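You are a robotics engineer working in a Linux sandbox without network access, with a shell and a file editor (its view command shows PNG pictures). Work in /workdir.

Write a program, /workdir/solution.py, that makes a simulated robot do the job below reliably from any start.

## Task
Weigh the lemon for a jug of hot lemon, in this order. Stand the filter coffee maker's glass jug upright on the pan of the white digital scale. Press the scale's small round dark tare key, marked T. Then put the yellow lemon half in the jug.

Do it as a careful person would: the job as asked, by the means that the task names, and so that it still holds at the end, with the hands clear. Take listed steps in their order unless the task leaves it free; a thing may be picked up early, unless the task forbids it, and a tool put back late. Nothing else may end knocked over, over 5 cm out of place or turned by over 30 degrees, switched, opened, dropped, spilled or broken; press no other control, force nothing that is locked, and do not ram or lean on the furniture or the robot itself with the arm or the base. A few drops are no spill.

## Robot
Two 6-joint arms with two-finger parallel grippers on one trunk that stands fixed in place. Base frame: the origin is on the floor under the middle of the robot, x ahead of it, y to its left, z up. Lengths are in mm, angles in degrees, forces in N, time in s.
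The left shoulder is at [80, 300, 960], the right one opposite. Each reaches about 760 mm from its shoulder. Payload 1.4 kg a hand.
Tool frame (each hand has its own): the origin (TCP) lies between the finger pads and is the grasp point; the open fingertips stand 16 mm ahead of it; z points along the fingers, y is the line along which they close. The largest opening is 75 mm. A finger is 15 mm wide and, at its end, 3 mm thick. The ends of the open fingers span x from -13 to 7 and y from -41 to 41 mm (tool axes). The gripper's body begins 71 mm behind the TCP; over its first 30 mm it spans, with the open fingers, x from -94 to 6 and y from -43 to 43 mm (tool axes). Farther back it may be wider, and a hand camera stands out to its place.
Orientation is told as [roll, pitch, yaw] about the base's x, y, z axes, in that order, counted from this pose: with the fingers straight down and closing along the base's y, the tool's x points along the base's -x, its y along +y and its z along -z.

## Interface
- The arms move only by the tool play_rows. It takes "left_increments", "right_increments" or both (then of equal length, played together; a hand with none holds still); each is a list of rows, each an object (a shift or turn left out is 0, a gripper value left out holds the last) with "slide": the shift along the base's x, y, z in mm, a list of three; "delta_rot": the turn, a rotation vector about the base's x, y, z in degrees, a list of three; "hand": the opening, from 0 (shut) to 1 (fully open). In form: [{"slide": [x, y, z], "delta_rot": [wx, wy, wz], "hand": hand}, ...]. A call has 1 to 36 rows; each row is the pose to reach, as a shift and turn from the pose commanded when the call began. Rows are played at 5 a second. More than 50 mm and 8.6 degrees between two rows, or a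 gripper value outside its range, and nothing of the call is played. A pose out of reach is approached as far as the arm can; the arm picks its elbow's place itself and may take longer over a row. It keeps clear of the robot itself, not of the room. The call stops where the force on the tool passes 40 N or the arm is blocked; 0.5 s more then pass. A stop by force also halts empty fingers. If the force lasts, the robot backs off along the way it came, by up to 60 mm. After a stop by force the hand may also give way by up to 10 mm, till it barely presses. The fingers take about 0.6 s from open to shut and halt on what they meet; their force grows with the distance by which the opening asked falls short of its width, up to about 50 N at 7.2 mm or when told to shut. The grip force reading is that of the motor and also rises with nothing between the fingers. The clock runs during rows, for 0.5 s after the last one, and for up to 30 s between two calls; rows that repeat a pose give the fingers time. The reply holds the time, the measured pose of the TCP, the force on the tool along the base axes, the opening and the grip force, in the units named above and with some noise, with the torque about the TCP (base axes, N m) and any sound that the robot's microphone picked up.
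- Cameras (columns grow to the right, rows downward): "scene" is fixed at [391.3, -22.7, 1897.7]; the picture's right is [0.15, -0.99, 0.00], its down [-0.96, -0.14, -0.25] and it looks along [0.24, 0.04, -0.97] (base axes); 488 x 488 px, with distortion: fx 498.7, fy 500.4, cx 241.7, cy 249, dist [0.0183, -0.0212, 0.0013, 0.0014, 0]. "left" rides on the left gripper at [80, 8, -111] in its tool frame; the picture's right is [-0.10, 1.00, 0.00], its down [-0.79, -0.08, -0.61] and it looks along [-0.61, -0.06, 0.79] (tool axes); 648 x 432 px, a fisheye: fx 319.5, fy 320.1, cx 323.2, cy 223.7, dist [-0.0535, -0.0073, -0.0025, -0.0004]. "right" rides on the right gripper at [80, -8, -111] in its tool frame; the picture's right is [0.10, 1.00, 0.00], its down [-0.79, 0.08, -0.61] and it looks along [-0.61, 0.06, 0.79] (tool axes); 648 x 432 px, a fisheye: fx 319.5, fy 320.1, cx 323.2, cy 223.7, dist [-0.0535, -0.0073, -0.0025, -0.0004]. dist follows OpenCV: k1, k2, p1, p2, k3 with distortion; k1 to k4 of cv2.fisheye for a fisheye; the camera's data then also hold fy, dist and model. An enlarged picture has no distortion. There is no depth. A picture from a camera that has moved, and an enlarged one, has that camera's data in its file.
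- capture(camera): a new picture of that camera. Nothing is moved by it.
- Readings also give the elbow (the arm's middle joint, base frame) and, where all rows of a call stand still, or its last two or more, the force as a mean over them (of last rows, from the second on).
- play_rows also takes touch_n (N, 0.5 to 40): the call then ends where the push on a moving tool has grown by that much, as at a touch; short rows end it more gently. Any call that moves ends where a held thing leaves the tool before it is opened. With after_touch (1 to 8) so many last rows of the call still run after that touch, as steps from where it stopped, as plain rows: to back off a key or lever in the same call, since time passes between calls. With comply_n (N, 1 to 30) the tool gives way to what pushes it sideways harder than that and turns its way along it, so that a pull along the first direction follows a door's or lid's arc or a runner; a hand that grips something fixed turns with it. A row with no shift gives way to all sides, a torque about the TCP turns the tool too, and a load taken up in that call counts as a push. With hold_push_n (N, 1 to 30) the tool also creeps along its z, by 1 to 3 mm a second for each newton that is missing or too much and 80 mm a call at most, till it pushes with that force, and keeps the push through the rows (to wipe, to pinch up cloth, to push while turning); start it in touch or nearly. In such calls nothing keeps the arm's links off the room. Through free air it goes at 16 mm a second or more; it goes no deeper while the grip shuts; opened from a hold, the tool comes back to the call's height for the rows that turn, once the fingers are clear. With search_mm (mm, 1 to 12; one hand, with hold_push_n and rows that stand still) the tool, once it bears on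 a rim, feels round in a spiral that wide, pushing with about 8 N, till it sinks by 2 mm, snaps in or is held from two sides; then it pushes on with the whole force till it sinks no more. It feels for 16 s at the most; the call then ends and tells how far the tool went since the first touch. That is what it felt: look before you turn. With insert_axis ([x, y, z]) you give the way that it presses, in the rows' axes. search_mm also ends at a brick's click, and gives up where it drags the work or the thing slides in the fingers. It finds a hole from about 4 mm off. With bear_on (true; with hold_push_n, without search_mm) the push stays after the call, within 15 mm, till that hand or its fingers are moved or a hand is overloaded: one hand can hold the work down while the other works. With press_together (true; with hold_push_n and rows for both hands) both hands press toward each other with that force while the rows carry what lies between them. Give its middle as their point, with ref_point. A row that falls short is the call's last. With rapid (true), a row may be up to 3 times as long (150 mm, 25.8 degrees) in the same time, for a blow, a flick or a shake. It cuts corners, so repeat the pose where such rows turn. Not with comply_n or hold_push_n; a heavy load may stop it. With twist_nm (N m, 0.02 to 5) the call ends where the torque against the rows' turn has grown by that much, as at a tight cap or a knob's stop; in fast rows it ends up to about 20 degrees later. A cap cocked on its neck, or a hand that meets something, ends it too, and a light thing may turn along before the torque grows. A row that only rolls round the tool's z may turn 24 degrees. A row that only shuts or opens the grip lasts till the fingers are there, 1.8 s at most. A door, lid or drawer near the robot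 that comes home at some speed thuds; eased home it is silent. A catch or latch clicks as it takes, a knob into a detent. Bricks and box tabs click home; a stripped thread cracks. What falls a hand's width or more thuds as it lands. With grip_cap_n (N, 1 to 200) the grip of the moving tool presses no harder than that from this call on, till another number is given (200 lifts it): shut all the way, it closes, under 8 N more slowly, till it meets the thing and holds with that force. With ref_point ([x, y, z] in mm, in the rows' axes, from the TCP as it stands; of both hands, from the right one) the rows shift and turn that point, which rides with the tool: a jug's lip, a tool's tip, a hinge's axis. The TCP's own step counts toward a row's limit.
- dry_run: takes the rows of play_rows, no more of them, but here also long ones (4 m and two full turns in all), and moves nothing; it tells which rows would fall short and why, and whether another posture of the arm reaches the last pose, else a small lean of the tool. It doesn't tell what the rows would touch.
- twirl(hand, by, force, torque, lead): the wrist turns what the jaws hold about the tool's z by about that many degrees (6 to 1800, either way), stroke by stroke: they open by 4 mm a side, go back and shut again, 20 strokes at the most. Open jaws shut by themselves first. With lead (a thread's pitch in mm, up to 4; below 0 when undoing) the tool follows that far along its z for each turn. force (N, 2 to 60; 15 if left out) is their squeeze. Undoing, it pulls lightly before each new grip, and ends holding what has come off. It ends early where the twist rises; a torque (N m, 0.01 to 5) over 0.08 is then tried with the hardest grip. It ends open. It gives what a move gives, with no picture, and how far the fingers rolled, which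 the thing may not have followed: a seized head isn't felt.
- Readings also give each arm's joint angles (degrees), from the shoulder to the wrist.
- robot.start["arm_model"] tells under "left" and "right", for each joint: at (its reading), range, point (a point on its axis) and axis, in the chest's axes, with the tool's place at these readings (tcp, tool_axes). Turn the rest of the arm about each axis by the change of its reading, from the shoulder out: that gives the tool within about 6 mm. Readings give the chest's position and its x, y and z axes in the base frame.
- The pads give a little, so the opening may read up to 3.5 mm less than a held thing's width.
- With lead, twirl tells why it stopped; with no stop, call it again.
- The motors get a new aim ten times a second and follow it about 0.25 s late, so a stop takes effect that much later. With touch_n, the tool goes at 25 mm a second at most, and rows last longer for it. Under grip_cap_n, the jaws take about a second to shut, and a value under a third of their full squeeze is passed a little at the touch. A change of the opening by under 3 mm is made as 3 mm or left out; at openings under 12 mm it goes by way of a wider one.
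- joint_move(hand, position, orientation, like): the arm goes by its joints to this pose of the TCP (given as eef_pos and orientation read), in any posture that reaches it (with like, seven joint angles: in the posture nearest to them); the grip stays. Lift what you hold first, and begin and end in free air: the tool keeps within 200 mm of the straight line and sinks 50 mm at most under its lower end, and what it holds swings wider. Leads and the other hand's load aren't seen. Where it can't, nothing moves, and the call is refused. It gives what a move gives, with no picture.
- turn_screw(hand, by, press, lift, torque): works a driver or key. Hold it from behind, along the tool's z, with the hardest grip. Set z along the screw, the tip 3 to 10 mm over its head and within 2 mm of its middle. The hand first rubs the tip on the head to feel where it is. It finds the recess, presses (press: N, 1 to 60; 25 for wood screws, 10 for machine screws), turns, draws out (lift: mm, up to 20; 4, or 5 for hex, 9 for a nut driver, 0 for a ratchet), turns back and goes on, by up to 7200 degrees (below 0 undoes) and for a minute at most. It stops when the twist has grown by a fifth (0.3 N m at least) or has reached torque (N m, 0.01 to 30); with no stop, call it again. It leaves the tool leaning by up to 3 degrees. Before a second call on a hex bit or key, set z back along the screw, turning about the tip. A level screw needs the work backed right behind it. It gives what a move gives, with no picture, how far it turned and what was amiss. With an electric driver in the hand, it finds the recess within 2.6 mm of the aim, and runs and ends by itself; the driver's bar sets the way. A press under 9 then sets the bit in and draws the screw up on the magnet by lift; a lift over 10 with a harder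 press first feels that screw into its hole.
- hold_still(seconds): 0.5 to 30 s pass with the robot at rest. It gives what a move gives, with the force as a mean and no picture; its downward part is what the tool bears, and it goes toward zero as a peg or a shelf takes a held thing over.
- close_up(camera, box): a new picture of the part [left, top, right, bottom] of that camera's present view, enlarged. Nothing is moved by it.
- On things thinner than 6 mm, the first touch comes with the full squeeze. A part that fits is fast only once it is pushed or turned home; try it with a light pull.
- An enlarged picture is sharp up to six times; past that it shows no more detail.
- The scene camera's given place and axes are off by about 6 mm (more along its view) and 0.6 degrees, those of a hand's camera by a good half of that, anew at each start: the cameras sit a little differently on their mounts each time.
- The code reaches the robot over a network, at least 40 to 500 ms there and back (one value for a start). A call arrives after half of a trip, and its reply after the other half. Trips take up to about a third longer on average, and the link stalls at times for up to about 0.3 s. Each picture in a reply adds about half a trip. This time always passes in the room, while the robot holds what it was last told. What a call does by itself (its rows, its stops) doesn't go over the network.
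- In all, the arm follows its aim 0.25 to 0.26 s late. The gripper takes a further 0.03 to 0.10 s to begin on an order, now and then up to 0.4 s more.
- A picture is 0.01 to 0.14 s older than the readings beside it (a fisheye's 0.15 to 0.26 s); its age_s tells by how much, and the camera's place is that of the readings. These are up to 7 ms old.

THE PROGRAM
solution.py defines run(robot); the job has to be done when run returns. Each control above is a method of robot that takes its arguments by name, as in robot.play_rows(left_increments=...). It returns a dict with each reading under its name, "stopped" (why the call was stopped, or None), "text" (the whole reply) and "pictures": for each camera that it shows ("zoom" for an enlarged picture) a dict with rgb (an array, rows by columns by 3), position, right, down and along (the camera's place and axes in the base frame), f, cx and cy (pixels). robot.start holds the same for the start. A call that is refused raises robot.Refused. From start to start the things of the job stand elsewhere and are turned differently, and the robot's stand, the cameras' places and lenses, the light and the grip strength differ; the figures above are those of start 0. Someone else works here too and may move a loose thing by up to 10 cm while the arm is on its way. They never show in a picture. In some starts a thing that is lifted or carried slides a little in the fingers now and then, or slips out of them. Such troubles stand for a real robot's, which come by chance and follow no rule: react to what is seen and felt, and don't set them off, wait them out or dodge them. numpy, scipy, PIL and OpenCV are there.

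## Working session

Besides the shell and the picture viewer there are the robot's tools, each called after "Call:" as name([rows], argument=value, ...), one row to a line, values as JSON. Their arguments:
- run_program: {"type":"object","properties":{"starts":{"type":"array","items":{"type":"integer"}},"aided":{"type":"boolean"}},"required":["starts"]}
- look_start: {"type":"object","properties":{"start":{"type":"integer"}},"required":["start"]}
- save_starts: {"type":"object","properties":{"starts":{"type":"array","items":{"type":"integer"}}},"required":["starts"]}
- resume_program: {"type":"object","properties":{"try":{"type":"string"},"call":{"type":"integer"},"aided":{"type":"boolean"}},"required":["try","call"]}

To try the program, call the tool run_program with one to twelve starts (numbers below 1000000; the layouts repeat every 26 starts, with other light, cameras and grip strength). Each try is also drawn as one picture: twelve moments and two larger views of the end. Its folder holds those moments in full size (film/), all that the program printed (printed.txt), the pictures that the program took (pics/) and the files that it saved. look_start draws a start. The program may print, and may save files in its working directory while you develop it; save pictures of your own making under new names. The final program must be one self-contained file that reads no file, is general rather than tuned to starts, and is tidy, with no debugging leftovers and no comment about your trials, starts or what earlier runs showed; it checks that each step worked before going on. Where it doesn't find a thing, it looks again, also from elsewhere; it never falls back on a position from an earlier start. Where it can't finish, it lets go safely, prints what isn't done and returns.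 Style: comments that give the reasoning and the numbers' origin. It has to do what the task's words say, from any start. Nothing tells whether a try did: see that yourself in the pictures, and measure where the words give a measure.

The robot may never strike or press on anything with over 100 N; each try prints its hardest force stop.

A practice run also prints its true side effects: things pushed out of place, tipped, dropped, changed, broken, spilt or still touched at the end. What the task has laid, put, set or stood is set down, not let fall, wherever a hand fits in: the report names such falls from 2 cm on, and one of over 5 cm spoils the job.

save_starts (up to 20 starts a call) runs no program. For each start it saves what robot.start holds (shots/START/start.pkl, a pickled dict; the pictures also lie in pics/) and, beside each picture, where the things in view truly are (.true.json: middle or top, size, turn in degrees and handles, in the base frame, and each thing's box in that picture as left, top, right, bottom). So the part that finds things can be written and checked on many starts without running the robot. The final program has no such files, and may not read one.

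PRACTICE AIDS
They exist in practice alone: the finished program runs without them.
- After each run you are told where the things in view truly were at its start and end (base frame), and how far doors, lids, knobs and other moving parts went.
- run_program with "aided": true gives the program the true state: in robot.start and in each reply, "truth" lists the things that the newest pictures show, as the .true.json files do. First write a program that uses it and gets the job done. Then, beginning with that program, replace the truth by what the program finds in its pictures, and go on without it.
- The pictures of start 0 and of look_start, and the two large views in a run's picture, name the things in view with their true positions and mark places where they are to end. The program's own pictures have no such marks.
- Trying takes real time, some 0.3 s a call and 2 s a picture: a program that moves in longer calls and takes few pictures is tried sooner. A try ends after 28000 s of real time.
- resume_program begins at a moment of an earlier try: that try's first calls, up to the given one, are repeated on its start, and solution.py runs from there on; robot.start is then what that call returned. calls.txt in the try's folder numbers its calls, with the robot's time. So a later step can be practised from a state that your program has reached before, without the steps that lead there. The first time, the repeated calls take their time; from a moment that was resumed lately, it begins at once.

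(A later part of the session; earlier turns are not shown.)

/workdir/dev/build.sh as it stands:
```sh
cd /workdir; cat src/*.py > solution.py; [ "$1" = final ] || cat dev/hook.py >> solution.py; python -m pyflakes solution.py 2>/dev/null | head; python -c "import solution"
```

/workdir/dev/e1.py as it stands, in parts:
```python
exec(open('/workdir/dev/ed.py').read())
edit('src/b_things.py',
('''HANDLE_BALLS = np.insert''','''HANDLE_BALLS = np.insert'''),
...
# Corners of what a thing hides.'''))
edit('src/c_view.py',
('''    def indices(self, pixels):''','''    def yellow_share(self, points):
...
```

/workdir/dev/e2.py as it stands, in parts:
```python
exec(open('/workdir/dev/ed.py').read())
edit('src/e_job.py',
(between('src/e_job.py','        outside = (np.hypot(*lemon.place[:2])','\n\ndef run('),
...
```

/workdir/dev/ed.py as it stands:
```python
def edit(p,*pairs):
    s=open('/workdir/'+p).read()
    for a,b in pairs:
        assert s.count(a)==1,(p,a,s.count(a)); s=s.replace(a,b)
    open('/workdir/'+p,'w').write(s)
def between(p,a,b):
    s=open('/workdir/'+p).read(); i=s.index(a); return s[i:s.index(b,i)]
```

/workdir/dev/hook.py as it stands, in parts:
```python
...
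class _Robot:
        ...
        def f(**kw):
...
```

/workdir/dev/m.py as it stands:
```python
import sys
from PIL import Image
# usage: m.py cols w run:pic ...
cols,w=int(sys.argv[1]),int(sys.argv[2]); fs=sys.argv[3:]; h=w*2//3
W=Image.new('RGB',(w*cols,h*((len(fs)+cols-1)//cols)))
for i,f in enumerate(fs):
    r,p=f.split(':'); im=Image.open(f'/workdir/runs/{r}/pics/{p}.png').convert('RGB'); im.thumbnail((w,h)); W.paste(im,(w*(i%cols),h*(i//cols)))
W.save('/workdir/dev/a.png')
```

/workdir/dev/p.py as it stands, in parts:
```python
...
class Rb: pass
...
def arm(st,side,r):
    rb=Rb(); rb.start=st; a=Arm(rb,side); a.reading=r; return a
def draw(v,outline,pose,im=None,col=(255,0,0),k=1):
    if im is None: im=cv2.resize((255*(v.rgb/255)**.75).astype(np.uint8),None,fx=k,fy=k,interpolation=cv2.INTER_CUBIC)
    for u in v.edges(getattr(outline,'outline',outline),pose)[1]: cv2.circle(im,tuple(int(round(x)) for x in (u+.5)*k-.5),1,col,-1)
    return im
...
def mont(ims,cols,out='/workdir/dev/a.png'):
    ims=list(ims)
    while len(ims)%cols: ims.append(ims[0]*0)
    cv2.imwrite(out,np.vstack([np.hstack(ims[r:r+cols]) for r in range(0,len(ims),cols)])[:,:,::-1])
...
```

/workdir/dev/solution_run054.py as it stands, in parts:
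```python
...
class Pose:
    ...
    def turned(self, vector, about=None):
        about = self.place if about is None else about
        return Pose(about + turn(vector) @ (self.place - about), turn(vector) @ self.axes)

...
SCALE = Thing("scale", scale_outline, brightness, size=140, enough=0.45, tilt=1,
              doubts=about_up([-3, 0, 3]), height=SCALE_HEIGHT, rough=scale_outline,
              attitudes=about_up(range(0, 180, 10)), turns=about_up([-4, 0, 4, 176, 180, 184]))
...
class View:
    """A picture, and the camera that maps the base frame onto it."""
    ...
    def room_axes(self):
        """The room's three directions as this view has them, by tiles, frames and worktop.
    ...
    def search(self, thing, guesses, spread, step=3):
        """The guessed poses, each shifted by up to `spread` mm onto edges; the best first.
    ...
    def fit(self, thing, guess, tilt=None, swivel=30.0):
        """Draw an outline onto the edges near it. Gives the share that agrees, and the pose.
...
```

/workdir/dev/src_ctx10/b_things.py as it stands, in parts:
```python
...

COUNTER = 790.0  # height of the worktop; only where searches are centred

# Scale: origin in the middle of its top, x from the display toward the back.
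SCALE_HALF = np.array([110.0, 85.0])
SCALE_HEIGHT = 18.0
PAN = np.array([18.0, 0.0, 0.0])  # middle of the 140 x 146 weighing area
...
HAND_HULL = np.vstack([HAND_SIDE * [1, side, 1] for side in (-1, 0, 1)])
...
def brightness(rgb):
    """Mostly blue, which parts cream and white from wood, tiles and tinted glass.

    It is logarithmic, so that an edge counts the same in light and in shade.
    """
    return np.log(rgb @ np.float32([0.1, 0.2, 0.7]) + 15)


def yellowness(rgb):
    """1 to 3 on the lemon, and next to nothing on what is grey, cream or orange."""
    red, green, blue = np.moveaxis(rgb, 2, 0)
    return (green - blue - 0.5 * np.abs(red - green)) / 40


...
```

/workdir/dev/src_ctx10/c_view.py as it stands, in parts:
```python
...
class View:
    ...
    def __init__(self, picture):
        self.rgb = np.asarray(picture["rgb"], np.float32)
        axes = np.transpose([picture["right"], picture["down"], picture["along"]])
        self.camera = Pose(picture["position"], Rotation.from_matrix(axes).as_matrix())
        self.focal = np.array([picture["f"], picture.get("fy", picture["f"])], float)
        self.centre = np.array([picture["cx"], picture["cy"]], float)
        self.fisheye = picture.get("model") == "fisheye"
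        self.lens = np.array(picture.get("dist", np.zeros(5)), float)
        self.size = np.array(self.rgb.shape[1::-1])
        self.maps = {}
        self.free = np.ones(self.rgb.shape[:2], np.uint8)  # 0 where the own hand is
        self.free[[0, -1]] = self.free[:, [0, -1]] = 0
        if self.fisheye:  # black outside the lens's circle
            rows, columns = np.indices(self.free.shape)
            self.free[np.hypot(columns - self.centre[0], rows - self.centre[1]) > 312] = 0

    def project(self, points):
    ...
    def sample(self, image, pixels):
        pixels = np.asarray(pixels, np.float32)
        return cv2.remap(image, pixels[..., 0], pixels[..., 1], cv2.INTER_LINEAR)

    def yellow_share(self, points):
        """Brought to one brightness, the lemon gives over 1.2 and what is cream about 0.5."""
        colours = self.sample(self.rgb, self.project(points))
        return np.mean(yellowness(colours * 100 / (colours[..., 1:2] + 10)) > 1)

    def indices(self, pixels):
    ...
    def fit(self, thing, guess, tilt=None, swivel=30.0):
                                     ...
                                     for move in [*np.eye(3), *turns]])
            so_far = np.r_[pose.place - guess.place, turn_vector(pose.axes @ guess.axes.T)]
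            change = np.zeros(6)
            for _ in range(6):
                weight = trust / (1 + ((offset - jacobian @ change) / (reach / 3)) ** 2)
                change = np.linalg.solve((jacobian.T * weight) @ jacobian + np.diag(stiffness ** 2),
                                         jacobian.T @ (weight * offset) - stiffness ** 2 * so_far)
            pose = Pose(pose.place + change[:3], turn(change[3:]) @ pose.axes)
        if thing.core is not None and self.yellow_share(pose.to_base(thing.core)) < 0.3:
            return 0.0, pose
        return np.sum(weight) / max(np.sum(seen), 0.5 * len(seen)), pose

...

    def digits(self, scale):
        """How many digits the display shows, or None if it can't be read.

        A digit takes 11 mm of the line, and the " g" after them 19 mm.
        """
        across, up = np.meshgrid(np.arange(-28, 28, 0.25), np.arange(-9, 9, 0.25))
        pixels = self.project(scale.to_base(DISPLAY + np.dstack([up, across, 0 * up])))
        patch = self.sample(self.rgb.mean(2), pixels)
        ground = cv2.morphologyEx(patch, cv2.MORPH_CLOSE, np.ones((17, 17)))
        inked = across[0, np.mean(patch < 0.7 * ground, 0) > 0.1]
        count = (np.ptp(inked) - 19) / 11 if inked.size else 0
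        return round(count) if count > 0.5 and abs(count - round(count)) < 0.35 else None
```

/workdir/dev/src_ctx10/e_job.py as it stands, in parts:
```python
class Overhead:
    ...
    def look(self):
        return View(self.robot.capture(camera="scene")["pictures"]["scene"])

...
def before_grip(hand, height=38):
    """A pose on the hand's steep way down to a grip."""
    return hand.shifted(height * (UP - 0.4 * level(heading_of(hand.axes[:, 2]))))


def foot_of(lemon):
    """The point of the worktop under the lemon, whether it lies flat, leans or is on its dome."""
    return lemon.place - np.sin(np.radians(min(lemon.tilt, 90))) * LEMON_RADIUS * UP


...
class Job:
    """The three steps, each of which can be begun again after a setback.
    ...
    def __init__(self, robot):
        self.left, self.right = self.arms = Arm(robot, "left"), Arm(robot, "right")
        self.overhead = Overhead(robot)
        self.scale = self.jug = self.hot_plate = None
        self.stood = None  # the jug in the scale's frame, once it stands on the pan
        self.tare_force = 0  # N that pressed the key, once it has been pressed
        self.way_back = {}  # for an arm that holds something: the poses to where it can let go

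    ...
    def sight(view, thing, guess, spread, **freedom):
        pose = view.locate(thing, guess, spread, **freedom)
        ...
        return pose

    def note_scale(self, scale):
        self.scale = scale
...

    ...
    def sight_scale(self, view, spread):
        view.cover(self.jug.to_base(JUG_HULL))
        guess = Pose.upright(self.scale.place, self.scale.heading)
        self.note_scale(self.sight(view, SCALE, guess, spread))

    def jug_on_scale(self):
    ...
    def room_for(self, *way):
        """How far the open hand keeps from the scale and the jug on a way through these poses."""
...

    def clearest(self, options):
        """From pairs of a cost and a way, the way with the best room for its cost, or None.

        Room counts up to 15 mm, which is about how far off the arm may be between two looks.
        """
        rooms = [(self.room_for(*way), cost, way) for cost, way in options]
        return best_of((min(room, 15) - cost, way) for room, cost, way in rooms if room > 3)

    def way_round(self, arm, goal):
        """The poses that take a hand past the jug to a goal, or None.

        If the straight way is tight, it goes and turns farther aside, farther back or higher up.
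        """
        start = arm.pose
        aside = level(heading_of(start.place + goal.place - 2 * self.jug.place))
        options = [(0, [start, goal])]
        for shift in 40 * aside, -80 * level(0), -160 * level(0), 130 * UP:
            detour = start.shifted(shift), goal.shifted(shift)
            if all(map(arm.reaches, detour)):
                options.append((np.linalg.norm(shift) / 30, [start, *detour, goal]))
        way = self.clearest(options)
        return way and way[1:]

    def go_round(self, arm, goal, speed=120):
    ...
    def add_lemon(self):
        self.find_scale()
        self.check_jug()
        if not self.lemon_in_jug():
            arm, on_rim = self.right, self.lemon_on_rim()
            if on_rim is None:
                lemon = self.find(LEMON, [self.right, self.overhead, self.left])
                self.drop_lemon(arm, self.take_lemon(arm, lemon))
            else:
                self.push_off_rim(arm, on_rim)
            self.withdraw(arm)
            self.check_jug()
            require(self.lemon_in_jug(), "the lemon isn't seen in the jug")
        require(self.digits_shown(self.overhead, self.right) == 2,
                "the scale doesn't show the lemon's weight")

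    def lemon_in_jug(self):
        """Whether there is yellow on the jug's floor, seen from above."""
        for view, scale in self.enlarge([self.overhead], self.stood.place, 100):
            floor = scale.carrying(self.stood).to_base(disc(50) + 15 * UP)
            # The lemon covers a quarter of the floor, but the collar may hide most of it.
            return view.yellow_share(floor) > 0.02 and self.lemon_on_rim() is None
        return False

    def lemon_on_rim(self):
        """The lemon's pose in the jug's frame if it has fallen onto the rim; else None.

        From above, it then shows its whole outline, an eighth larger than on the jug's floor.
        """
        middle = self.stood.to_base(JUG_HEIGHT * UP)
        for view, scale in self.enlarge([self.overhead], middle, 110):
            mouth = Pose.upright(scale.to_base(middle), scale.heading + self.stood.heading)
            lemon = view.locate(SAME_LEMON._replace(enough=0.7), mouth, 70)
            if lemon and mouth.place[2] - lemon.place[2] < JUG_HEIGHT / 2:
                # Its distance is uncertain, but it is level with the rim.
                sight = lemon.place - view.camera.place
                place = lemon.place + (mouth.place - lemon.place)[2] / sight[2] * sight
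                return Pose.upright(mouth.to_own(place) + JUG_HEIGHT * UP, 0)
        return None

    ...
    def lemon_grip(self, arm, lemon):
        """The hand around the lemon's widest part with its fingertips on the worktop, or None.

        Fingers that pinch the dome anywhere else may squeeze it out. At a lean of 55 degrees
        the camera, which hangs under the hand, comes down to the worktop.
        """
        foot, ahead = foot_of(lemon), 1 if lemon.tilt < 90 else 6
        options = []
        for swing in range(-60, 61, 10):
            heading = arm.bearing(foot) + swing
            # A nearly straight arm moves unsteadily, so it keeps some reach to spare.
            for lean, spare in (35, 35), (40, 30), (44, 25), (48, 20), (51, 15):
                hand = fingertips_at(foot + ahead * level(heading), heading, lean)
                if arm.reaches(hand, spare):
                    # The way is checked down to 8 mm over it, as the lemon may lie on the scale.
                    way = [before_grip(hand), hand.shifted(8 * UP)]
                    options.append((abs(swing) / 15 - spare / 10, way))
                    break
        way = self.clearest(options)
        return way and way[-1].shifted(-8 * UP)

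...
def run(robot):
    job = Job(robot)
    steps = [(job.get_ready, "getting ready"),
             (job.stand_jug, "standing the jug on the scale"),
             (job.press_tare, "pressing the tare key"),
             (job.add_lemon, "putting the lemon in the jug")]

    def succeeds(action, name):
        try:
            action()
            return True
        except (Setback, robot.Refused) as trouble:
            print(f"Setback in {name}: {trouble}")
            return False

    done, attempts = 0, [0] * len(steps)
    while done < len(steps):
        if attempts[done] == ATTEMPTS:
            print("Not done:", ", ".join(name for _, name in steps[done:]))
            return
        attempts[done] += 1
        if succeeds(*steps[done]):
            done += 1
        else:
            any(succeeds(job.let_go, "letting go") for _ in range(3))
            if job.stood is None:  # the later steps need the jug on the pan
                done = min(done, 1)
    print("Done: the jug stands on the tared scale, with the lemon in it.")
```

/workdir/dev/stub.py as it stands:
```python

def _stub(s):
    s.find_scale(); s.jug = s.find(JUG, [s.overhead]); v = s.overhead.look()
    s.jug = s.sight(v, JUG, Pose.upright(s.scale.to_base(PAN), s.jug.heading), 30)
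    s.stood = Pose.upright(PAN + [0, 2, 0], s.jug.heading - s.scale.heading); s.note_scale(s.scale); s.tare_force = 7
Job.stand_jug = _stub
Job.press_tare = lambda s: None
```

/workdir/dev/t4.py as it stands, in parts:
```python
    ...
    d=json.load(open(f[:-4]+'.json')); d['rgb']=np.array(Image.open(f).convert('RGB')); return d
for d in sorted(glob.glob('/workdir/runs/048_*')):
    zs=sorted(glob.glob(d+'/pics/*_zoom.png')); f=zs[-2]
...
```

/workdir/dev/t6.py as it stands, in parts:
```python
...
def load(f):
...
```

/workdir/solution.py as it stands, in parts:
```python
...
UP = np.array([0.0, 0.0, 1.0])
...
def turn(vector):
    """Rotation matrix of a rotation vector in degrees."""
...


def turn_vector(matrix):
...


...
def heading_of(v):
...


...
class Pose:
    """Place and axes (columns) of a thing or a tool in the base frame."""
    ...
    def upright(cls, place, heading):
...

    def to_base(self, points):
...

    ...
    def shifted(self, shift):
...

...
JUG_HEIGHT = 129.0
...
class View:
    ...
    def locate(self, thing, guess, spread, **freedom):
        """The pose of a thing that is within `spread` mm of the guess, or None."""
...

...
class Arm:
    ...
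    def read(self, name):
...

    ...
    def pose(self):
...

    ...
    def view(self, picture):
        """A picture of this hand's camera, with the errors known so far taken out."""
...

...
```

View /workdir/dev/a.png

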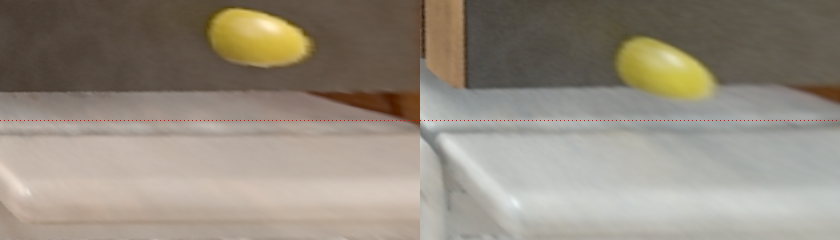

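```bash
cd /workdir; cat > dev/e3.py <<'X'
exec(open('/workdir/dev/ed.py').read())
edit('src/b_things.py',
('''COUNTER = 790.0  # height of the worktop; only where searches are centred
''','''COUNTER = 790.0  # height of the worktop; only where searches are centred
SINK_GAP, SINK_HEIGHT = 30.0, 60.0  # the sink's wall: beyond the worktop's right end, and over it
'''))
edit('src/c_view.py',
('''    def yellow_share(self, points):
        """Brought to one brightness, the lemon gives over 1.2 and what is cream about 0.5."""
        colours = self.sample(self.rgb, self.project(points))
        return np.mean(yellowness(colours * 100 / (colours[..., 1:2] + 10)) > 1)
''','''    def yellow_at(self, points):
        """Yellowness at one brightness: peel gives over 1.2, pulp over 0.8, cream up to 0.5."""
        colours = self.sample(self.rgb, self.project(points))
        return yellowness(colours * 100 / (colours[..., 1:2] + 10))
'''),
('''self.yellow_share(pose.to_base(thing.core)) < 0.3:''','''np.median(self.yellow_at(pose.to_base(thing.core))) < 0.6:'''),
('''    def digits(self, scale):''','''    def worktop_end(self, scale):
        """The y at which the dark worktop gives way to the white sink, right of the scale."""
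        x, y = np.meshgrid(np.arange(-40, 121, 8), -np.arange(SCALE_HALF[0], 600, 3))
        lines = scale.place + np.dstack([x, y, 0 * x - SCALE_HEIGHT])
        # A line is bright where most of it is; the lemon takes up a third at the most.
        bright = np.percentile(self.sample(brightness(self.rgb), self.project(lines)), 20, axis=1)
        # It rises by 0.2 at the most on the worktop, and by over 1 at the sink.
        beyond = bright - np.minimum.accumulate(bright) > 0.4
        return lines[beyond, 0, 1].max(initial=-np.inf)

    def digits(self, scale):'''))
edit('src/e_job.py',
('''view.yellow_share(floor) > 0.02''','''np.mean(view.yellow_at(floor) > 1) > 0.02'''),
('''        self.way_back = {}  #''','''        self.sink = -np.inf  # y of the sink's wall, once it has been seen
        self.failed = []  # the poses in which the right hand has had a setback
        self.way_back = {}  #'''),
('''        Room counts up to 15 mm, which is about how far off the arm may be between two looks.
        """
        rooms = [(self.room_for(*way), cost, way) for cost, way in options]
''','''        Room counts up to 15 mm, which is about how far off the arm may be between two looks.
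        A way costs more each time that it has failed, so that another one gets its turn.
        """
        def failures(way):
            return sum(any(np.linalg.norm(pose.place - bad.place) < 50 and
                           np.linalg.norm(turn_vector(pose.axes @ bad.axes.T)) < 15 for pose in way)
                       for bad in self.failed)

        rooms = [(self.room_for(*way), cost + 4 * failures(way), way) for cost, way in options]
'''),
('''            if on_rim is None:
''','''            if on_rim is None:
                self.sink = arm.look().worktop_end(self.scale) - SINK_GAP
'''),
('''                    options.append((abs(swing) / 15 - spare / 10, way))
''','''                    # What hangs lower than the sink's wall had better keep 10 mm from it.
                    _, y, z = hand.to_base(HAND_HULL).T
                    in_wall = max(self.sink + 10 - y[z < foot[2] + SINK_HEIGHT + 10].min(), 0)
                    options.append((abs(swing) / 15 - spare / 10 + in_wall / 2, way))
'''),
('''        else:
            any(succeeds(job.let_go''','''        else:
            job.failed.append(job.right.pose)
            any(succeeds(job.let_go'''))
X
python3 dev/e3.py; sh dev/build.sh final; awk 'length>100' solution.py
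cat > dev/t8.py <<'X'
exec(open('/workdir/dev/p.py').read())
st,views,mv=pickle.load(open('/workdir/runs/051_start18/log.pkl','rb'))
rb=Rb(); rb.start=dict(st); J=Job(rb); a=J.right
def case(sc,lem,sink):
    J.scale=Pose.upright([*sc,808],0); J.jug=Pose.upright(J.scale.to_base(PAN),-28); o=[]
    for s in -np.inf,sink:
        J.sink=s; J.failed=[]; h=J.lemon_grip(a,Pose.upright([*lem,790],0))
        o.append(h and '%.0f(room %.0f)'%(heading_of(h.axes[:,2]),J.room_for(before_grip(h),h.shifted(8*UP))))
    for _ in range(4):
        if h: J.failed.append(h.shifted(20*UP)); h=J.lemon_grip(a,Pose.upright([*lem,790],0)); o.append('%.0f'%heading_of(h.axes[:,2]))
    print(sc,lem,o)
case((660,-302),(622,-427),-532); case((660,-312),(660,-477),-532); case((660,-312),(600,-477),-532); case((660,-252),(548,-414),-482); case((660,-252),(640,-372),-482); case((660,-156),(694,-329),-482); case((660,-302),(680,-425),-532)
X
python3 dev/t8.py; A=054_start7822; python3 dev/m.py 4 400 $A:115_right $A:127_right $A:131_right $A:133_right $A:160_right $A:163_right $A:202_right $A:204_right
```

```text
(660, -302) (622, -427) ['47(room 9)', '-43(room 4)', '-43', '-43', '-43', '37']
(660, -312) (660, -477) ['-16(room 33)', '-26(room 25)', '-26', '-6', '-26', '-46']
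(660, -312) (600, -477) ['-18(room 34)', '-28(room 34)', '-48', '-68', '-28', '-48']
(660, -252) (548, -414) ['-13(room 34)', '-13(room 34)', '-33', '-53', '-73', '-13']
(660, -252) (640, -372) ['53(room 6)', '53(room 6)', '53', '53', '53', '53']
(660, -156) (694, -329) ['-3(room 42)', '-3(room 42)', '17', '-23', '37', '-3']
(660, -302) (680, -425) [None, None]
```

View /workdir/dev/a.png

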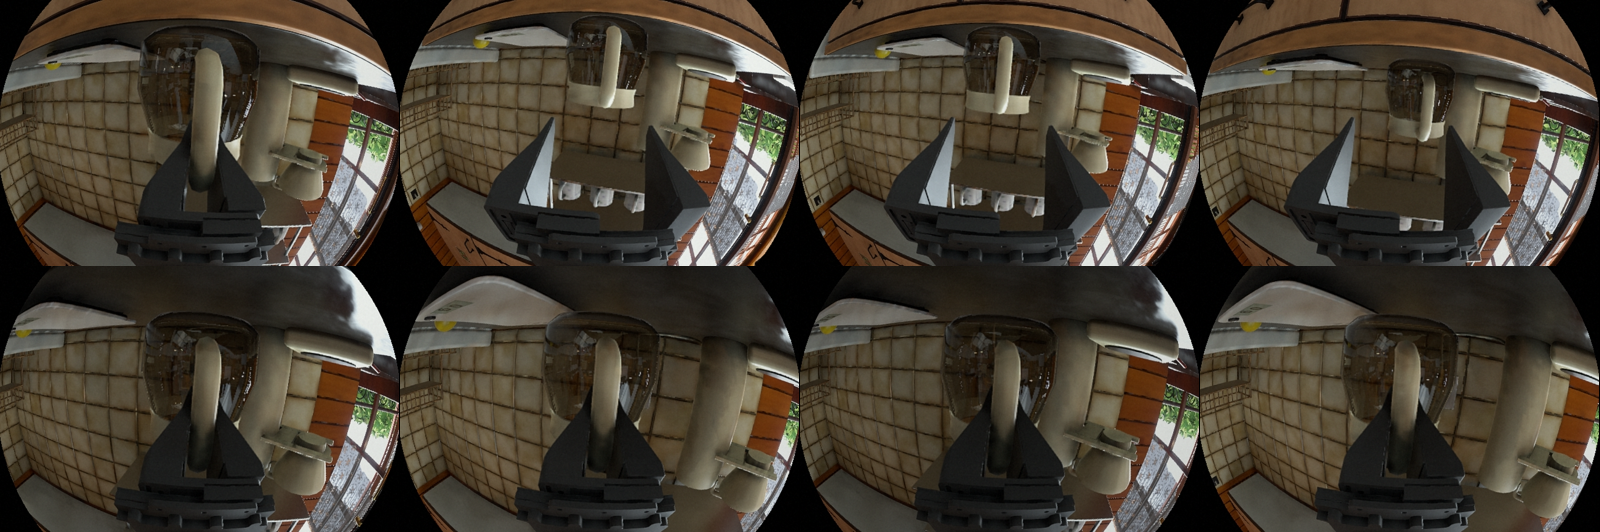

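```bash
cd /workdir; cat > dev/t9.py <<'X'
exec(open('/workdir/dev/p.py').read())
import json
from PIL import Image
def load(f):
    d=json.load(open(f[:-4]+'.json')); d['rgb']=np.array(Image.open(f).convert('RGB')); return d
ims=[]
for n in '149','160','163','191','202','204':
    v=View(load(f'/workdir/runs/054_start7822/pics/{n}_right.png')); v.free[250:,150:500]=0
    e=turn_vector(v.room_axes())*[1,1,0]; v.camera=v.camera.turned(-e,about=v.camera.place+135*v.camera.axes[:,2])
    if n not in('149','191'): v.free[60:250,220:430]=0
    g=Pose.upright([710,-173,808],0); s,p=max((v.fit(SCALE,q) for q in v.search(SCALE,map(g.turned,SCALE.doubts),25)),key=lambda e:e[0])
    print(n,v.camera.place,'%.2f'%s,p.place,'%.1f'%p.heading)
    if n in('160','163','204'): ims.append(draw(v,SCALE,p,k=2)[:260,:640])
mont(ims,3)
X
python3 dev/t9.py
```

```text
149 [414.7  81.8 850.1] 0.23 [ 735.  -195.3  797.9] -6.2
160 [495.1  77.  873. ] 0.79 [ 702.4 -155.9  844.1] -0.4
163 [526.3   9.  877.6] 0.75 [ 705.7 -165.   840.5] -0.8
191 [419.  100.1 850.9] 0.72 [ 697.1 -156.6  838.8] -1.0
202 [499.9  95.7 875.9] 0.81 [ 702.5 -151.4  842.5] -2.1
204 [529.9  26.7 877.5] 0.69 [ 710.2 -175.3  839.4] 0.6
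```

View /workdir/dev/a.png

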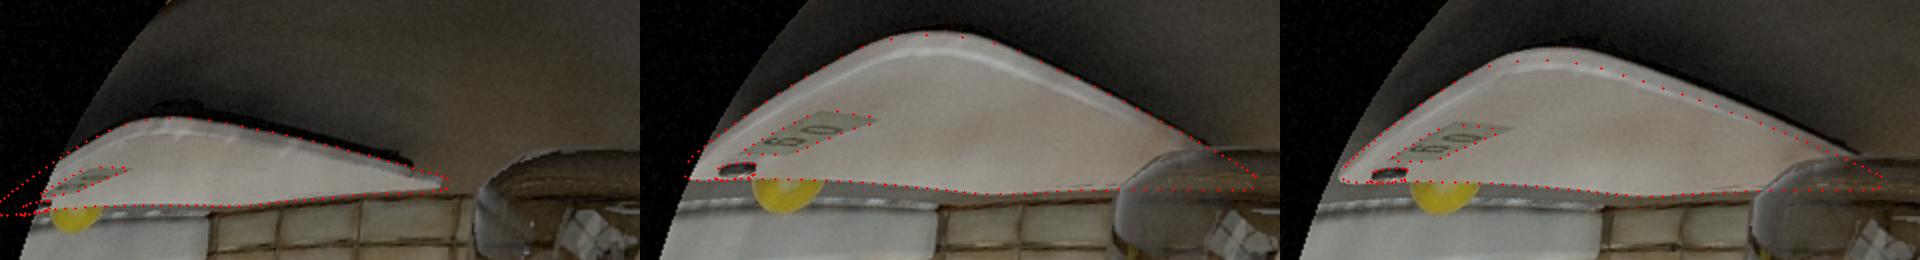

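```bash
cd /workdir; cat > dev/e4.py <<'X'
exec(open('/workdir/dev/ed.py').read())
edit('src/e_job.py',
(between('src/e_job.py','        def failures(way):','        rooms = [(self'),''),
('cost + 4 * failures(way), way) for cost, way in options]','cost + 4 * self.failures(way), way) for cost, way in options]'),
('''    def clearest(self, options):''','''    def failures(self, way):
        """How many setbacks the hand has had near one of these poses."""
        return sum(any(np.linalg.norm(pose.place - bad.place) < 50 and
                       np.linalg.norm(turn_vector(pose.axes @ bad.axes.T)) < 15 for pose in way)
                   for bad in self.failed)

    def clearest(self, options):'''),
(between('src/e_job.py',"                    # What hangs lower than the sink's wall","                    break\n        way = self.clearest(options)\n        return way and way[-1]"),
'''                    # The camera hangs lower than the sink's wall, and would come to rest on it.
                    _, y, z = hand.to_base(HAND_HULL).T
                    to_wall = min(y[z < foot[2] + SINK_HEIGHT + 10].min() - self.sink, 10)
                    if to_wall > 0 and self.failures(way) < 2:
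                        options.append((abs(swing) / 15 - spare / 10 - to_wall / 2, way))
'''))
X
python3 dev/e4.py; sh dev/build.sh final; awk 'length>100' solution.py; sed -i 's/if h: J.failed.append(h.shifted(20\*UP)); h=J.lemon_grip(a,Pose.upright(\[\*lem,790\],0)); o.append(.*/if h: J.failed.append(h.shifted(20*UP)); h=J.lemon_grip(a,Pose.upright([*lem,790],0)); o.append(h and "%.0f"%heading_of(h.axes[:,2]))/' dev/t8.py; python3 dev/t8.py
sh dev/build.sh; cat >> solution.py <<'X'
_ji = Job.__init__
def ji(s, r): _ji(s, r); s.hot_plate = np.array([814., 256, 828])
Job.__init__ = ji
def _stop(s): raise KeyError('enough')
Job.press_tare = _stop
X
```

```text
(660, -302) (622, -427) ['47(room 9)', '-43(room 4)', '-43', None]
(660, -312) (660, -477) ['-16(room 33)', '-26(room 25)', '-26', '-46', '-46', None]
(660, -312) (600, -477) ['-18(room 34)', '-28(room 34)', '-48', '-68', '-28', '-48']
(660, -252) (548, -414) ['-13(room 34)', '-13(room 34)', '-33', '-53', '-73', '-13']
(660, -252) (640, -372) ['53(room 6)', None]
(660, -156) (694, -329) ['-3(room 42)', '-3(room 42)', '17', '-23', '37', '-3']
(660, -302) (680, -425) [None, None]
```

Call:
resume_program(try="054_start7822", call=117, aided=true)

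```text
start 7822: the program ran to its end; ended at 266 s after 54 calls; force stops 0; side effects: none; picture: runs/055_start7822/film.png
truly, at the start (base frame, mm): coffee jug middle [790.0, 251.0, 892.0], turned -168.0 degrees; kitchen scale pan top [728.0, -173.0, 808.0], turned -90.0 degrees; kitchen scale tare button middle [624.0, -228.0, 809.0], slid to -0.0 (shut 0.0, open 2.0); lemon half middle [707.0, -328.0, 803.0], turned -87.0 degrees; kitchen scale middle [710.0, -173.0, 799.0], turned -90.0 degrees; corner cupboard second drawer middle [693.0, -250.0, 678.0], slid to 0.0 (shut 0.0, open 266.0); coffee maker switch middle [764.0, 336.0, 814.0], turned to 0.0 degrees (shut 0.0, open 50.0); corner cupboard first drawer middle [693.0, 150.0, 678.0], slid to 0.0 (shut 0.0, open 266.0); coffee filter cone middle [814.0, 256.0, 1023.0], turned -148.0 degrees
truly, at the end (base frame, mm): coffee jug middle [707.0, -159.0, 872.0], turned 152.0 degrees; kitchen scale pan top [728.0, -173.0, 808.0], turned -90.0 degrees; kitchen scale tare button middle [624.0, -228.0, 809.0], slid to -0.0 (shut 0.0, open 2.0); lemon half middle [707.0, -328.0, 803.0], turned -87.0 degrees; coffee filter cone middle [814.0, 256.0, 1023.0], turned -148.0 degrees; coffee maker switch middle [765.0, 336.0, 814.0], turned to 0.0 degrees (shut 0.0, open 50.0); kitchen scale middle [710.0, -173.0, 799.0], turned -90.0 degrees; corner cupboard first drawer middle [693.0, 150.0, 678.0], slid to 0.0 (shut 0.0, open 266.0); corner cupboard second drawer middle [693.0, -250.0, 678.0], slid to 0.0 (shut 0.0, open 266.0); filter coffee maker middle [839.0, 216.0, 944.0], turned -148.0 degrees
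truly, parts that move: kitchen scale tare button slides from 0 (shut) to 2 (open) mm: -0 at the start, -0 to -0 on the way, -0 at the end; corner cupboard second drawer slides from 0 (shut) to 266 (open) mm: 0 at the start, 0 to 0 on the way, 0 at the end; coffee maker switch turns from 0 (shut) to 50 (open) degrees: 0 at the start, 0 to 0 on the way, 0 at the end; corner cupboard first drawer slides from 0 (shut) to 266 (open) mm: 0 at the start, 0 to 0 on the way, 0 at the end
EXC KeyError('enough')
```

```bash
cd /workdir; d=$(ls -d runs/* | tail -1); grep -E "see|SETB|REL" $d/log.txt | sed 's/  */ /g; s/\.0\b//g' | cut -c1-125 | head -34
```

```text
 see #2 v0 fingers 0.51 [460.6 250.5 967.2] h -179.1 tilt 115.8 
 see #5 v1 fingers 0.63 [ 405.9 -298.8 973.2] h 179.4 tilt 135.1 
 see #7 v2 scale 0.84 [ 722.4 -166.2 820.8] h 0.6 tilt 0.2 true [710, -173, 799] -90 tilt 0 
 see #9 v3 jug 0.61 [729.2 38.6 776.5] h -10 tilt 0.8 true [722.2 40.2] z [790, 918] h -9 tilt 0 
 see #12 v4 jug 0.51 [707.3 51.4 811.2] h -9.7 tilt 1 true [722.2 40.2] z [790, 918] h -9 tilt 0 
 see #12 v5 scale 0.61 [ 720.8 -197.6 830.5] h -1.2 tilt 1.6 true [710, -173, 799] -90 tilt 0 
 see #14 v6 jug 0.53 [709.7 50.5 811.2] h -9.5 tilt 0.9 true [722.2 40.2] z [790, 918] h -9 tilt 0 
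 see #16 v7 jug 0.50 [710.8 49.6 810.7] h -9.6 tilt 0.9 true [722.2 40.2] z [790, 918] h -9 tilt 0 
 see #20 v8 jug 0.62 [705.8 49.4 829.2] h -10.1 tilt 3.4 true [715.1 37.7] z [800, 930] h -10 tilt 0 
 REL [-20.2 246.6 -1. ] tilt 2 true [ 5.1 210.7] low -8 mid -7 tilt 0
 see #22 v9 jug 0.57 [707.5 52.4 845.4] h -9.5 tilt 3.8 true [714.1 40.7] z [814, 946] h -10 tilt 1 
 REL [-18.2 249.7 15.2] tilt 2.2 true [ 4.1 213.7] low 6 mid 8 tilt 1
 see #24 v10 jug 0.51 [711.5 -44.4 839. ] h -15.5 tilt 0.9 true [719.6 -52.8] z [809, 947] h -16 tilt 3 
 see #24 v11 scale 0.74 [ 705.2 -164.4 834.5] h 0.1 tilt 2.6 true [710, -173, 799] -90 tilt 0 
 REL [ 6.7 119.9 4.2] tilt 1.6 true [ 9.6 120.2] low 1 mid 6 tilt 3
 see #26 v12 jug 0.52 [710.8 -44.2 847.1] h -15.5 tilt 0.1 true [719.6 -52.8] z [819, 956] h -16 tilt 3 
 see #26 v13 scale 0.75 [ 704.4 -165.7 833.5] h -0.1 tilt 1.5 true [710, -173, 799] -90 tilt 0 
 REL [ 6.4 121.5 13.9] tilt 1.4 true [ 9.6 120.2] low 11 mid 15 tilt 3
 see #28 v14 jug 0.52 [711.5 -78.3 844.2] h -18.3 tilt 0.9 true [719.3 -84.6] z [817, 953] h -18 tilt 2 
 see #28 v15 scale 0.74 [ 703.5 -166.6 832.8] h -0.2 tilt 1.1 true [710, -173, 799] -90 tilt 0 
 REL [ 7.8 88.3 11.5] tilt 0.8 true [ 9.3 88.4] low 9 mid 13 tilt 2
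 see #30 v16 jug 0.54 [ 710.6 -112.6 841.6] h -20.9 tilt 0.9 true [ 718.9 -117.8] z [817, 951] h -21 tilt 2 
 see #30 v17 scale 0.77 [ 703. -168.4 832.3] h -0.4 tilt 0.9 true [710, -173, 799] -90 tilt 0 
 REL [ 7.3 55.8 9.9] tilt 1 true [ 8.9 55.2] low 9 mid 12 tilt 2
 see #32 v18 jug 0.54 [ 710.1 -163.6 845.6] h -25.6 tilt 1.6 true [ 718.2 -168.4] z [821, 953] h -25 tilt 1 
 see #32 v19 scale 0.77 [ 704.3 -170.3 832. ] h -0.5 tilt 1.3 true [710, -173, 799] -90 tilt 0 
 REL [ 6. 6.5 13.6] tilt 0.4 true [8.2 4.6] low 13 mid 15 tilt 1
 see #44 v20 jug 0.58 [ 717.8 -160.2 826.4] h -28.3 tilt 0.5 true [ 728.6 -170.5] z [808, 936] h -28 tilt 0 
 see #44 v21 scale 0.77 [ 701. -163.3 827.1] h -0.4 tilt 0.5 true [710, -173, 799] -90 tilt 0 
 REL [16.8 3.2 -0.8] tilt 0.3 true [18.6 2.5] low 0 mid 0 tilt 0
 see #53 v22 scale 0.81 [ 722.3 -166.1 820.9] h 0.7 tilt 0.2 true [710, -173, 799] -90 tilt 0 
```

```bash
cd /workdir; cat > dev/e5.py <<'X'
exec(open('/workdir/dev/ed.py').read())
edit('src/e_job.py',
('''        self.note_scale(self.sight(view, SCALE, guess, spread))
''','''        # An earlier sight from low down may have been 35 mm off.
        self.note_scale(view.locate(SCALE, guess, spread) or self.sight(view, SCALE, guess, 50))
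'''))
X
grep -c "An earlier sight from low down" src/e_job.py; grep -q "An earlier sight from low down" src/e_job.py || python3 dev/e5.py
sh dev/build.sh; cat dev/stub.py >> solution.py; for s in 7815 7820; do awk '/joint_move/{printf "%s ",$1}' runs/054_start$s/calls.txt; echo; done
```

```text
0
1 4 45 63 89 104 119 134 149 164 179 194 209 224 
1 4 124 128 146 162 186 210 234 258 282 306 330 354 378 
```

Call:
resume_program(try="054_start7815", call=90, aided=true)

```text
start 7815: the program ran to its end; ended at 220 s after 48 calls; force stops 0; side effects: none; picture: runs/056_start7815/film.png
truly, at the start (base frame, mm): coffee jug middle [790.0, 251.0, 892.0], turned -168.0 degrees; kitchen scale pan top [694.0, -100.0, 808.0], turned -90.0 degrees; kitchen scale tare button middle [590.0, -155.0, 809.0], slid to -0.0 (shut 0.0, open 2.0); lemon half middle [648.0, -387.0, 803.0], turned -91.0 degrees; kitchen scale middle [676.0, -100.0, 799.0], turned -90.0 degrees; corner cupboard second drawer middle [693.0, -250.0, 678.0], slid to 0.0 (shut 0.0, open 266.0); coffee maker switch middle [764.0, 336.0, 814.0], turned to 0.0 degrees (shut 0.0, open 50.0); corner cupboard first drawer middle [693.0, 150.0, 678.0], slid to 0.0 (shut 0.0, open 266.0); coffee filter cone middle [814.0, 256.0, 1023.0], turned -148.0 degrees
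truly, at the end (base frame, mm): coffee jug middle [672.0, -84.0, 872.0], turned 141.0 degrees; kitchen scale pan top [694.0, -100.0, 808.0], turned -90.0 degrees; kitchen scale tare button middle [590.0, -155.0, 809.0], slid to -0.0 (shut 0.0, open 2.0); lemon half middle [707.0, -68.0, 825.0], turned 28.0 degrees; coffee maker switch middle [764.0, 336.0, 814.0], turned to 0.0 degrees (shut 0.0, open 50.0); coffee filter cone middle [814.0, 256.0, 1023.0], turned -148.0 degrees; kitchen scale middle [676.0, -100.0, 799.0], turned -90.0 degrees; corner cupboard first drawer middle [693.0, 150.0, 678.0], slid to 0.0 (shut 0.0, open 266.0); filter coffee maker middle [839.0, 216.0, 944.0], turned -148.0 degrees; corner cupboard second drawer middle [693.0, -250.0, 678.0], slid to 0.0 (shut 0.0, open 266.0)
truly, parts that move: kitchen scale tare button slides from 0 (shut) to 2 (open) mm: -0 at the start, -0 to 2 on the way, -0 at the end; corner cupboard second drawer slides from 0 (shut) to 266 (open) mm: 0 at the start, 0 to 0 on the way, 0 at the end; coffee maker switch turns from 0 (shut) to 50 (open) degrees: 0 at the start, 0 to 0 on the way, 0 at the end; corner cupboard first drawer slides from 0 (shut) to 266 (open) mm: 0 at the start, 0 to 0 on the way, 0 at the end
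Done: the jug stands on the tared scale, with the lemon in it.
```

Call:
resume_program(try="054_start7820", call=163, aided=true)

```text
start 7820: the program ran to its end; ended at 416 s after 111 calls; force stops 0; side effects: none; picture: runs/057_start7820/film.png
truly, at the start (base frame, mm): coffee jug middle [740.0, 201.0, 892.0], turned -168.0 degrees; kitchen scale pan top [678.0, -302.0, 808.0], turned -90.0 degrees; kitchen scale tare button middle [574.0, -357.0, 809.0], slid to -0.0 (shut 0.0, open 2.0); lemon half middle [560.0, -447.0, 803.0], turned -170.0 degrees; kitchen scale middle [660.0, -302.0, 799.0], turned -90.0 degrees; corner cupboard second drawer middle [643.0, -300.0, 678.0], slid to 0.0 (shut 0.0, open 266.0); coffee maker switch middle [714.0, 286.0, 814.0], turned to 0.0 degrees (shut 0.0, open 50.0); corner cupboard first drawer middle [643.0, 100.0, 678.0], slid to 0.0 (shut 0.0, open 266.0); coffee filter cone middle [764.0, 206.0, 1023.0], turned -148.0 degrees; filter coffee maker middle [789.0, 166.0, 944.0], turned -148.0 degrees
truly, at the end (base frame, mm): coffee jug middle [654.0, -287.0, 872.0], turned 152.0 degrees; kitchen scale pan top [678.0, -302.0, 808.0], turned -90.0 degrees; kitchen scale tare button middle [574.0, -357.0, 809.0], slid to -0.0 (shut 0.0, open 2.0); lemon half middle [671.0, -300.0, 825.0], turned -162.0 degrees; coffee maker switch middle [716.0, 287.0, 814.0], turned to 0.0 degrees (shut 0.0, open 50.0); kitchen scale middle [660.0, -302.0, 799.0], turned -90.0 degrees; coffee filter cone middle [765.0, 207.0, 1023.0], turned -149.0 degrees; filter coffee maker middle [790.0, 166.0, 944.0], turned -149.0 degrees; corner cupboard first drawer middle [643.0, 100.0, 678.0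], slid to 0.0 (shut 0.0, open 266.0); corner cupboard second drawer middle [643.0, -300.0, 678.0], slid to 0.0 (shut 0.0, open 266.0); mug middle [783.0, 197.0, 1228.0], turned -170.0 degrees
truly, parts that move: kitchen scale tare button slides from 0 (shut) to 2 (open) mm: -0 at the start, -0 to 2 on the way, -0 at the end; corner cupboard second drawer slides from 0 (shut) to 266 (open) mm: 0 at the start, 0 to 0 on the way, 0 at the end; coffee maker switch turns from 0 (shut) to 50 (open) degrees: 0 at the start, 0 to 0 on the way, 0 at the end; corner cupboard first drawer slides from 0 (shut) to 266 (open) mm: 0 at the start, 0 to 0 on the way, 0 at the end
Setback in putting the lemon in the jug: stopped in row 6 (right hand): the held thing left the tool; the commanded pose is now the measured one
Setback in putting the lemon in the jug: stopped in row 6 (right hand): the held thing left the tool; the commanded pose is now the measured one
Done: the jug stands on the tared scale, with the lemon in it.
```

```bash
cd /workdir; for d in $(ls -d runs/* | tail -2); do echo $d; grep -E "lemon|SETB|RAKE|r grip|INJUG" $d/log.txt | sed 's/  */ /g; s/\.0\b//g' | cut -c1-115 | head -16; done
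```

```text
runs/056_start7815
 INJUG False 13 true [639, -339, 810] 10 tilt 111
 see #15 v11 lemon 0.00 [621.2 -72.5 933.1] h -43.2 tilt 42.5 true [639, -339, 810] 10 tilt 111 NONE
 see #18 v12 lemon 0.90 [ 622.7 -344.8 812. ] h -26.8 tilt 112.4 true [639, -339, 810] 10 tilt 111 
 see #20 v13 lemon 0.88 [ 630.3 -347.9 809.3] h -29.6 tilt 112.1 true [639, -339, 810] 10 tilt 111 
 see #22 v14 lemon 0.87 [ 631. -348.1 810. ] h -24.8 tilt 111.4 true [639, -339, 810] 10 tilt 111 
 see #24 v15 lemon 0.78 [ 631.9 -348.5 809.5] h -25.3 tilt 111.7 true [639, -339, 810] 10 tilt 111 
r grip #28 t189.9 [ 637.8 -350.5 804. ] h -5 0 F [ 7.1 -0.7 1.3] g 26.6 8.4
r grip #36 t206.7 [ 692.3 -101.1 924.6] h 17 60 F [ 0.9 -0.4 1.9] g 60 0.1
 see #46 v22 lemon 0.83 [716.8 -78. 849.7] h -35.7 tilt 11.8 true [707, -68, 825] 28 tilt 167 
 INJUG True 46 true [707, -68, 825] 28 tilt 167
runs/057_start7820
 INJUG False 13 true [612, -424, 803] -168 tilt 0
 see #15 v11 lemon 0.00 [ 666.1 -281.1 847.2] h -45.6 tilt 71.5 true [612, -424, 803] -168 tilt 0 NONE
 see #18 v12 lemon 0.93 [ 619.6 -423.7 787.9] h 1.8 tilt 1.2 true [612, -424, 803] -168 tilt 0 
 see #20 v13 lemon 0.94 [ 613.7 -426.4 790.7] h 5.7 tilt 0.3 true [612, -424, 803] -168 tilt 0 
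RAKE [ 613.7 -426.4 790.7]
 see #22 v14 lemon 0.83 [ 613.1 -428.4 793.7] h -9.2 tilt 0.7 true [612, -424, 803] -168 tilt 0 
 see #24 v15 lemon 0.87 [ 615.1 -425.9 792.2] h -4 tilt 1.6 true [612, -424, 803] -168 tilt 0 
 see #29 v16 lemon 0.89 [ 613.4 -439.2 790.9] h -10.1 tilt 0.1 true [613, -438, 803] -168 tilt 0 
 see #31 v17 lemon 0.84 [ 612.7 -439.6 791.7] h -9.9 tilt 0.4 true [613, -438, 803] -168 tilt 0 
 see #33 v18 lemon 0.80 [ 613.4 -437.2 790.8] h -9.4 tilt 0.5 true [613, -438, 803] -168 tilt 0 
r grip #37 t313.8 [ 609. -440.1 807.9] h 5 0 F [ 3.2 -0.8 0.5] g 48.5 9.9
SETBACK stopped in row 6 (right hand): the held thing left the tool; the commanded pose is now the measured one
r grip #41 t320.3 [ 593.6 -435.9 911.3] h 10 75 F [ 0.1 0.4 -0.4] g 75.1 0.1
 INJUG False 49 true [599, -432, 803] -167 tilt 0
 see #51 v25 lemon 0.00 [ 666.9 -282.1 843.1] h -44.4 tilt 56.5 true [599, -432, 803] -167 tilt 0 NONE
 see #54 v26 lemon 0.95 [ 606.2 -431.3 785.4] h 1.9 tilt 2.4 true [599, -432, 803] -167 tilt 0 
```

```bash
cd /workdir; sed -n '/r grip #28/,/r move #38/p' runs/056_start7815/log.txt | grep -v REL | sed 's/  */ /g; s/\.0\b//g; s/err \[[^]]*\] \[[^]]*\]//' | cut -c1-120; grep -A3 -E "r grip.* 0 F.* g 4" runs/057_start7820/log.txt | grep -E "^r|heard" | sed 's/  */ /g; s/\.0\b//g; s/err \[[^]]*\] \[[^]]*\]//' | cut -c1-100
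```

```text
r grip #28 t189.9 [ 637.8 -350.5 804. ] h -5 0 F [ 7.1 -0.7 1.3] g 26.6 8.4
r move #29 t191.7 [ 620. -347.3 819.5] h -5  F [ 9.9 -0.9 -1.8] g 22.8 10.6
r move #30 t197.5 [ 695.8 -107.5 994.2] h 17  F [-8.2 -2.6 -2. ] g 21.1 11.6
 see #31 v16 jug 0.38 [705.1 -97.9 797. ] h -30.8 tilt 0.6 true [695.5 -98.3] z [808, 936] h -33 tilt 0 
r move #32 t200.8 [ 693.9 -102.7 949.5] h 17  F [-1.5 -0.9 1.3] g 21.1 12.4
 see #33 v17 jug 0.47 [700.5 -97.9 797.6] h -32.1 tilt 0.5 true [695.5 -98.3] z [808, 936] h -33 tilt 0 
r move #34 t203.1 [ 688.7 -102.2 941. ] h 17  F [ 7. 1.3 -0.1] g 21.1 11.4
r move #35 t205.3 [ 689.5 -101. 921.3] h 18  F [2. 0.1 1.7] g 21.1 11.5
 36 heard: thud
r grip #36 t206.7 [ 692.3 -101.1 924.6] h 17 60 F [ 0.9 -0.4 1.9] g 60 0.1
r move #37 t209 [ 690.2 -101.7 968.5] h 18  F [ 0.2 0. -2.5] g 60.2 0
r move #38 t211.4 [ 619.6 -123.2 1000.2] h 18  F [5.6 1.4 1. ] g 60.2 0.1
r grip #37 t313.8 [ 609. -440.1 807.9] h 5 0 F [ 3.2 -0.8 0.5] g 48.5 9.9
r move #38 t315.6 [ 597. -438.3 826. ] h 6  F [-0.3 0.4 -2.8] g 48.5 10.4
r grip #64 t351.8 [ 595.2 -434.1 808.7] h 15 0 F [-1.9 1.1 -0.2] g 48.1 9.4
r move #65 t353.6 [ 583.9 -435.5 827.1] h 16  F [ 5.4 -1. -1.1] g 48.1 9
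r grip #91 t389.4 [ 599. -435.6 808. ] h 15 0 F [ 3.8 -0.7 0.6] g 48.5 10.4
r move #92 t391.2 [ 586.3 -435.5 827.8] h 16  F [ 5.6 -0.9 -1.6] g 48.5 10.7
r move #93 t395.8 [ 657.1 -304.8 1000.1] h 14  F [-6.9 0.2 -2.9] g 48.1 8.8
```

```bash
cd /workdir; cat > dev/e6.py <<'X'
exec(open('/workdir/dev/ed.py').read())
edit('src/c_view.py',
("        # A line is bright where most of it is; the lemon takes up a third at the most.\n","        # A line counts as bright only if most of it is, so that the lemon doesn't end the search.\n"))
edit('src/e_job.py',
("lemon.place[2] < JUG_HEIGHT / 2:","lemon.place[2] < 45:  # on the floor, it is 100 or more"),
('''        foot, ahead = foot_of(lemon), 1 if lemon.tilt < 90 else 6
''','''        foot, ahead = foot_of(lemon), 1 if lemon.tilt < 90 else 6
        wall = self.sink if self.sink < foot[1] - SINK_GAP / 2 else -np.inf  # else it is mistaken
'''),
(".min() - self.sink, 10)",".min() - wall, 10)"))
X
python3 dev/e6.py; sh dev/build.sh final; awk 'length>100' solution.py
cat > dev/t10.py <<'X'
exec(open('/workdir/dev/p.py').read())
import json,glob
from PIL import Image
o=[]
for d in sorted(glob.glob('/workdir/runs/048_*')+glob.glob('/workdir/runs/054_*')):
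    s=int(d.split('start')[1]); st=pickle.load(open(f'/workdir/shots/{s%26}/start.pkl','rb'))
    T={t['name']:t for f in glob.glob(f'/workdir/shots/{s%26}/**/*scene*.true.json',recursive=True) for t in (lambda j:j if isinstance(j,list) else next(v for v in j.values() if isinstance(v,list)))(json.load(open(f)))}
    W=T['coffee jug']['centre'][1]-733; sc=Pose.upright(np.array(T['kitchen scale']['centre'])+9*UP,0); e=[]
    fs=[f for f in sorted(glob.glob(d+'/pics/*_right.json')) if np.linalg.norm(np.subtract(json.load(open(f))['position'],[263,-303,985]))<15]
    for f in fs[2:][-4::3]:
        j=json.load(open(f)); j['rgb']=np.array(Image.open(f[:-5]+'.png').convert('RGB')); v=View(j); v.free[200:,120:520]=0
        v.camera=v.camera.turned(-turn_vector(v.room_axes()),about=np.array([400,-300,970.])); p=v.locate(SCALE,sc,50) or sc
        e.append('%.0f'%(v.worktop_end(p)-SINK_GAP-W-(p.place[1]-sc.place[1])))
    o.append(f'{s}:'+'/'.join(e))
print(' '.join(o))
X
python3 dev/t10.py
```

```text
7800:3/0 7801:5/5 7802:3/3 7803:2/2 7804:-4/-4 7805:4/1 7806:2/2 7807:-1/-4 7808:2/2 7809:2 7810:0/0 7811:2/2 7812:3/0 7813:6/6 7814:4/4 7815:5/8 7816:6/3 7817:4/4 7818:5/2 7819:2 7820:0/3 7821:2/-1 7822:1/1 7823:0/0
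```

```bash
cd /workdir; sh dev/build.sh final; wc -l solution.py; grep -c "truth\|pickle" solution.py; cp solution.py dev/solution_run058.py; rm -rf dev/src_ctx10b; cp -r src dev/src_ctx10b
```

```text
1459 solution.py
0
```

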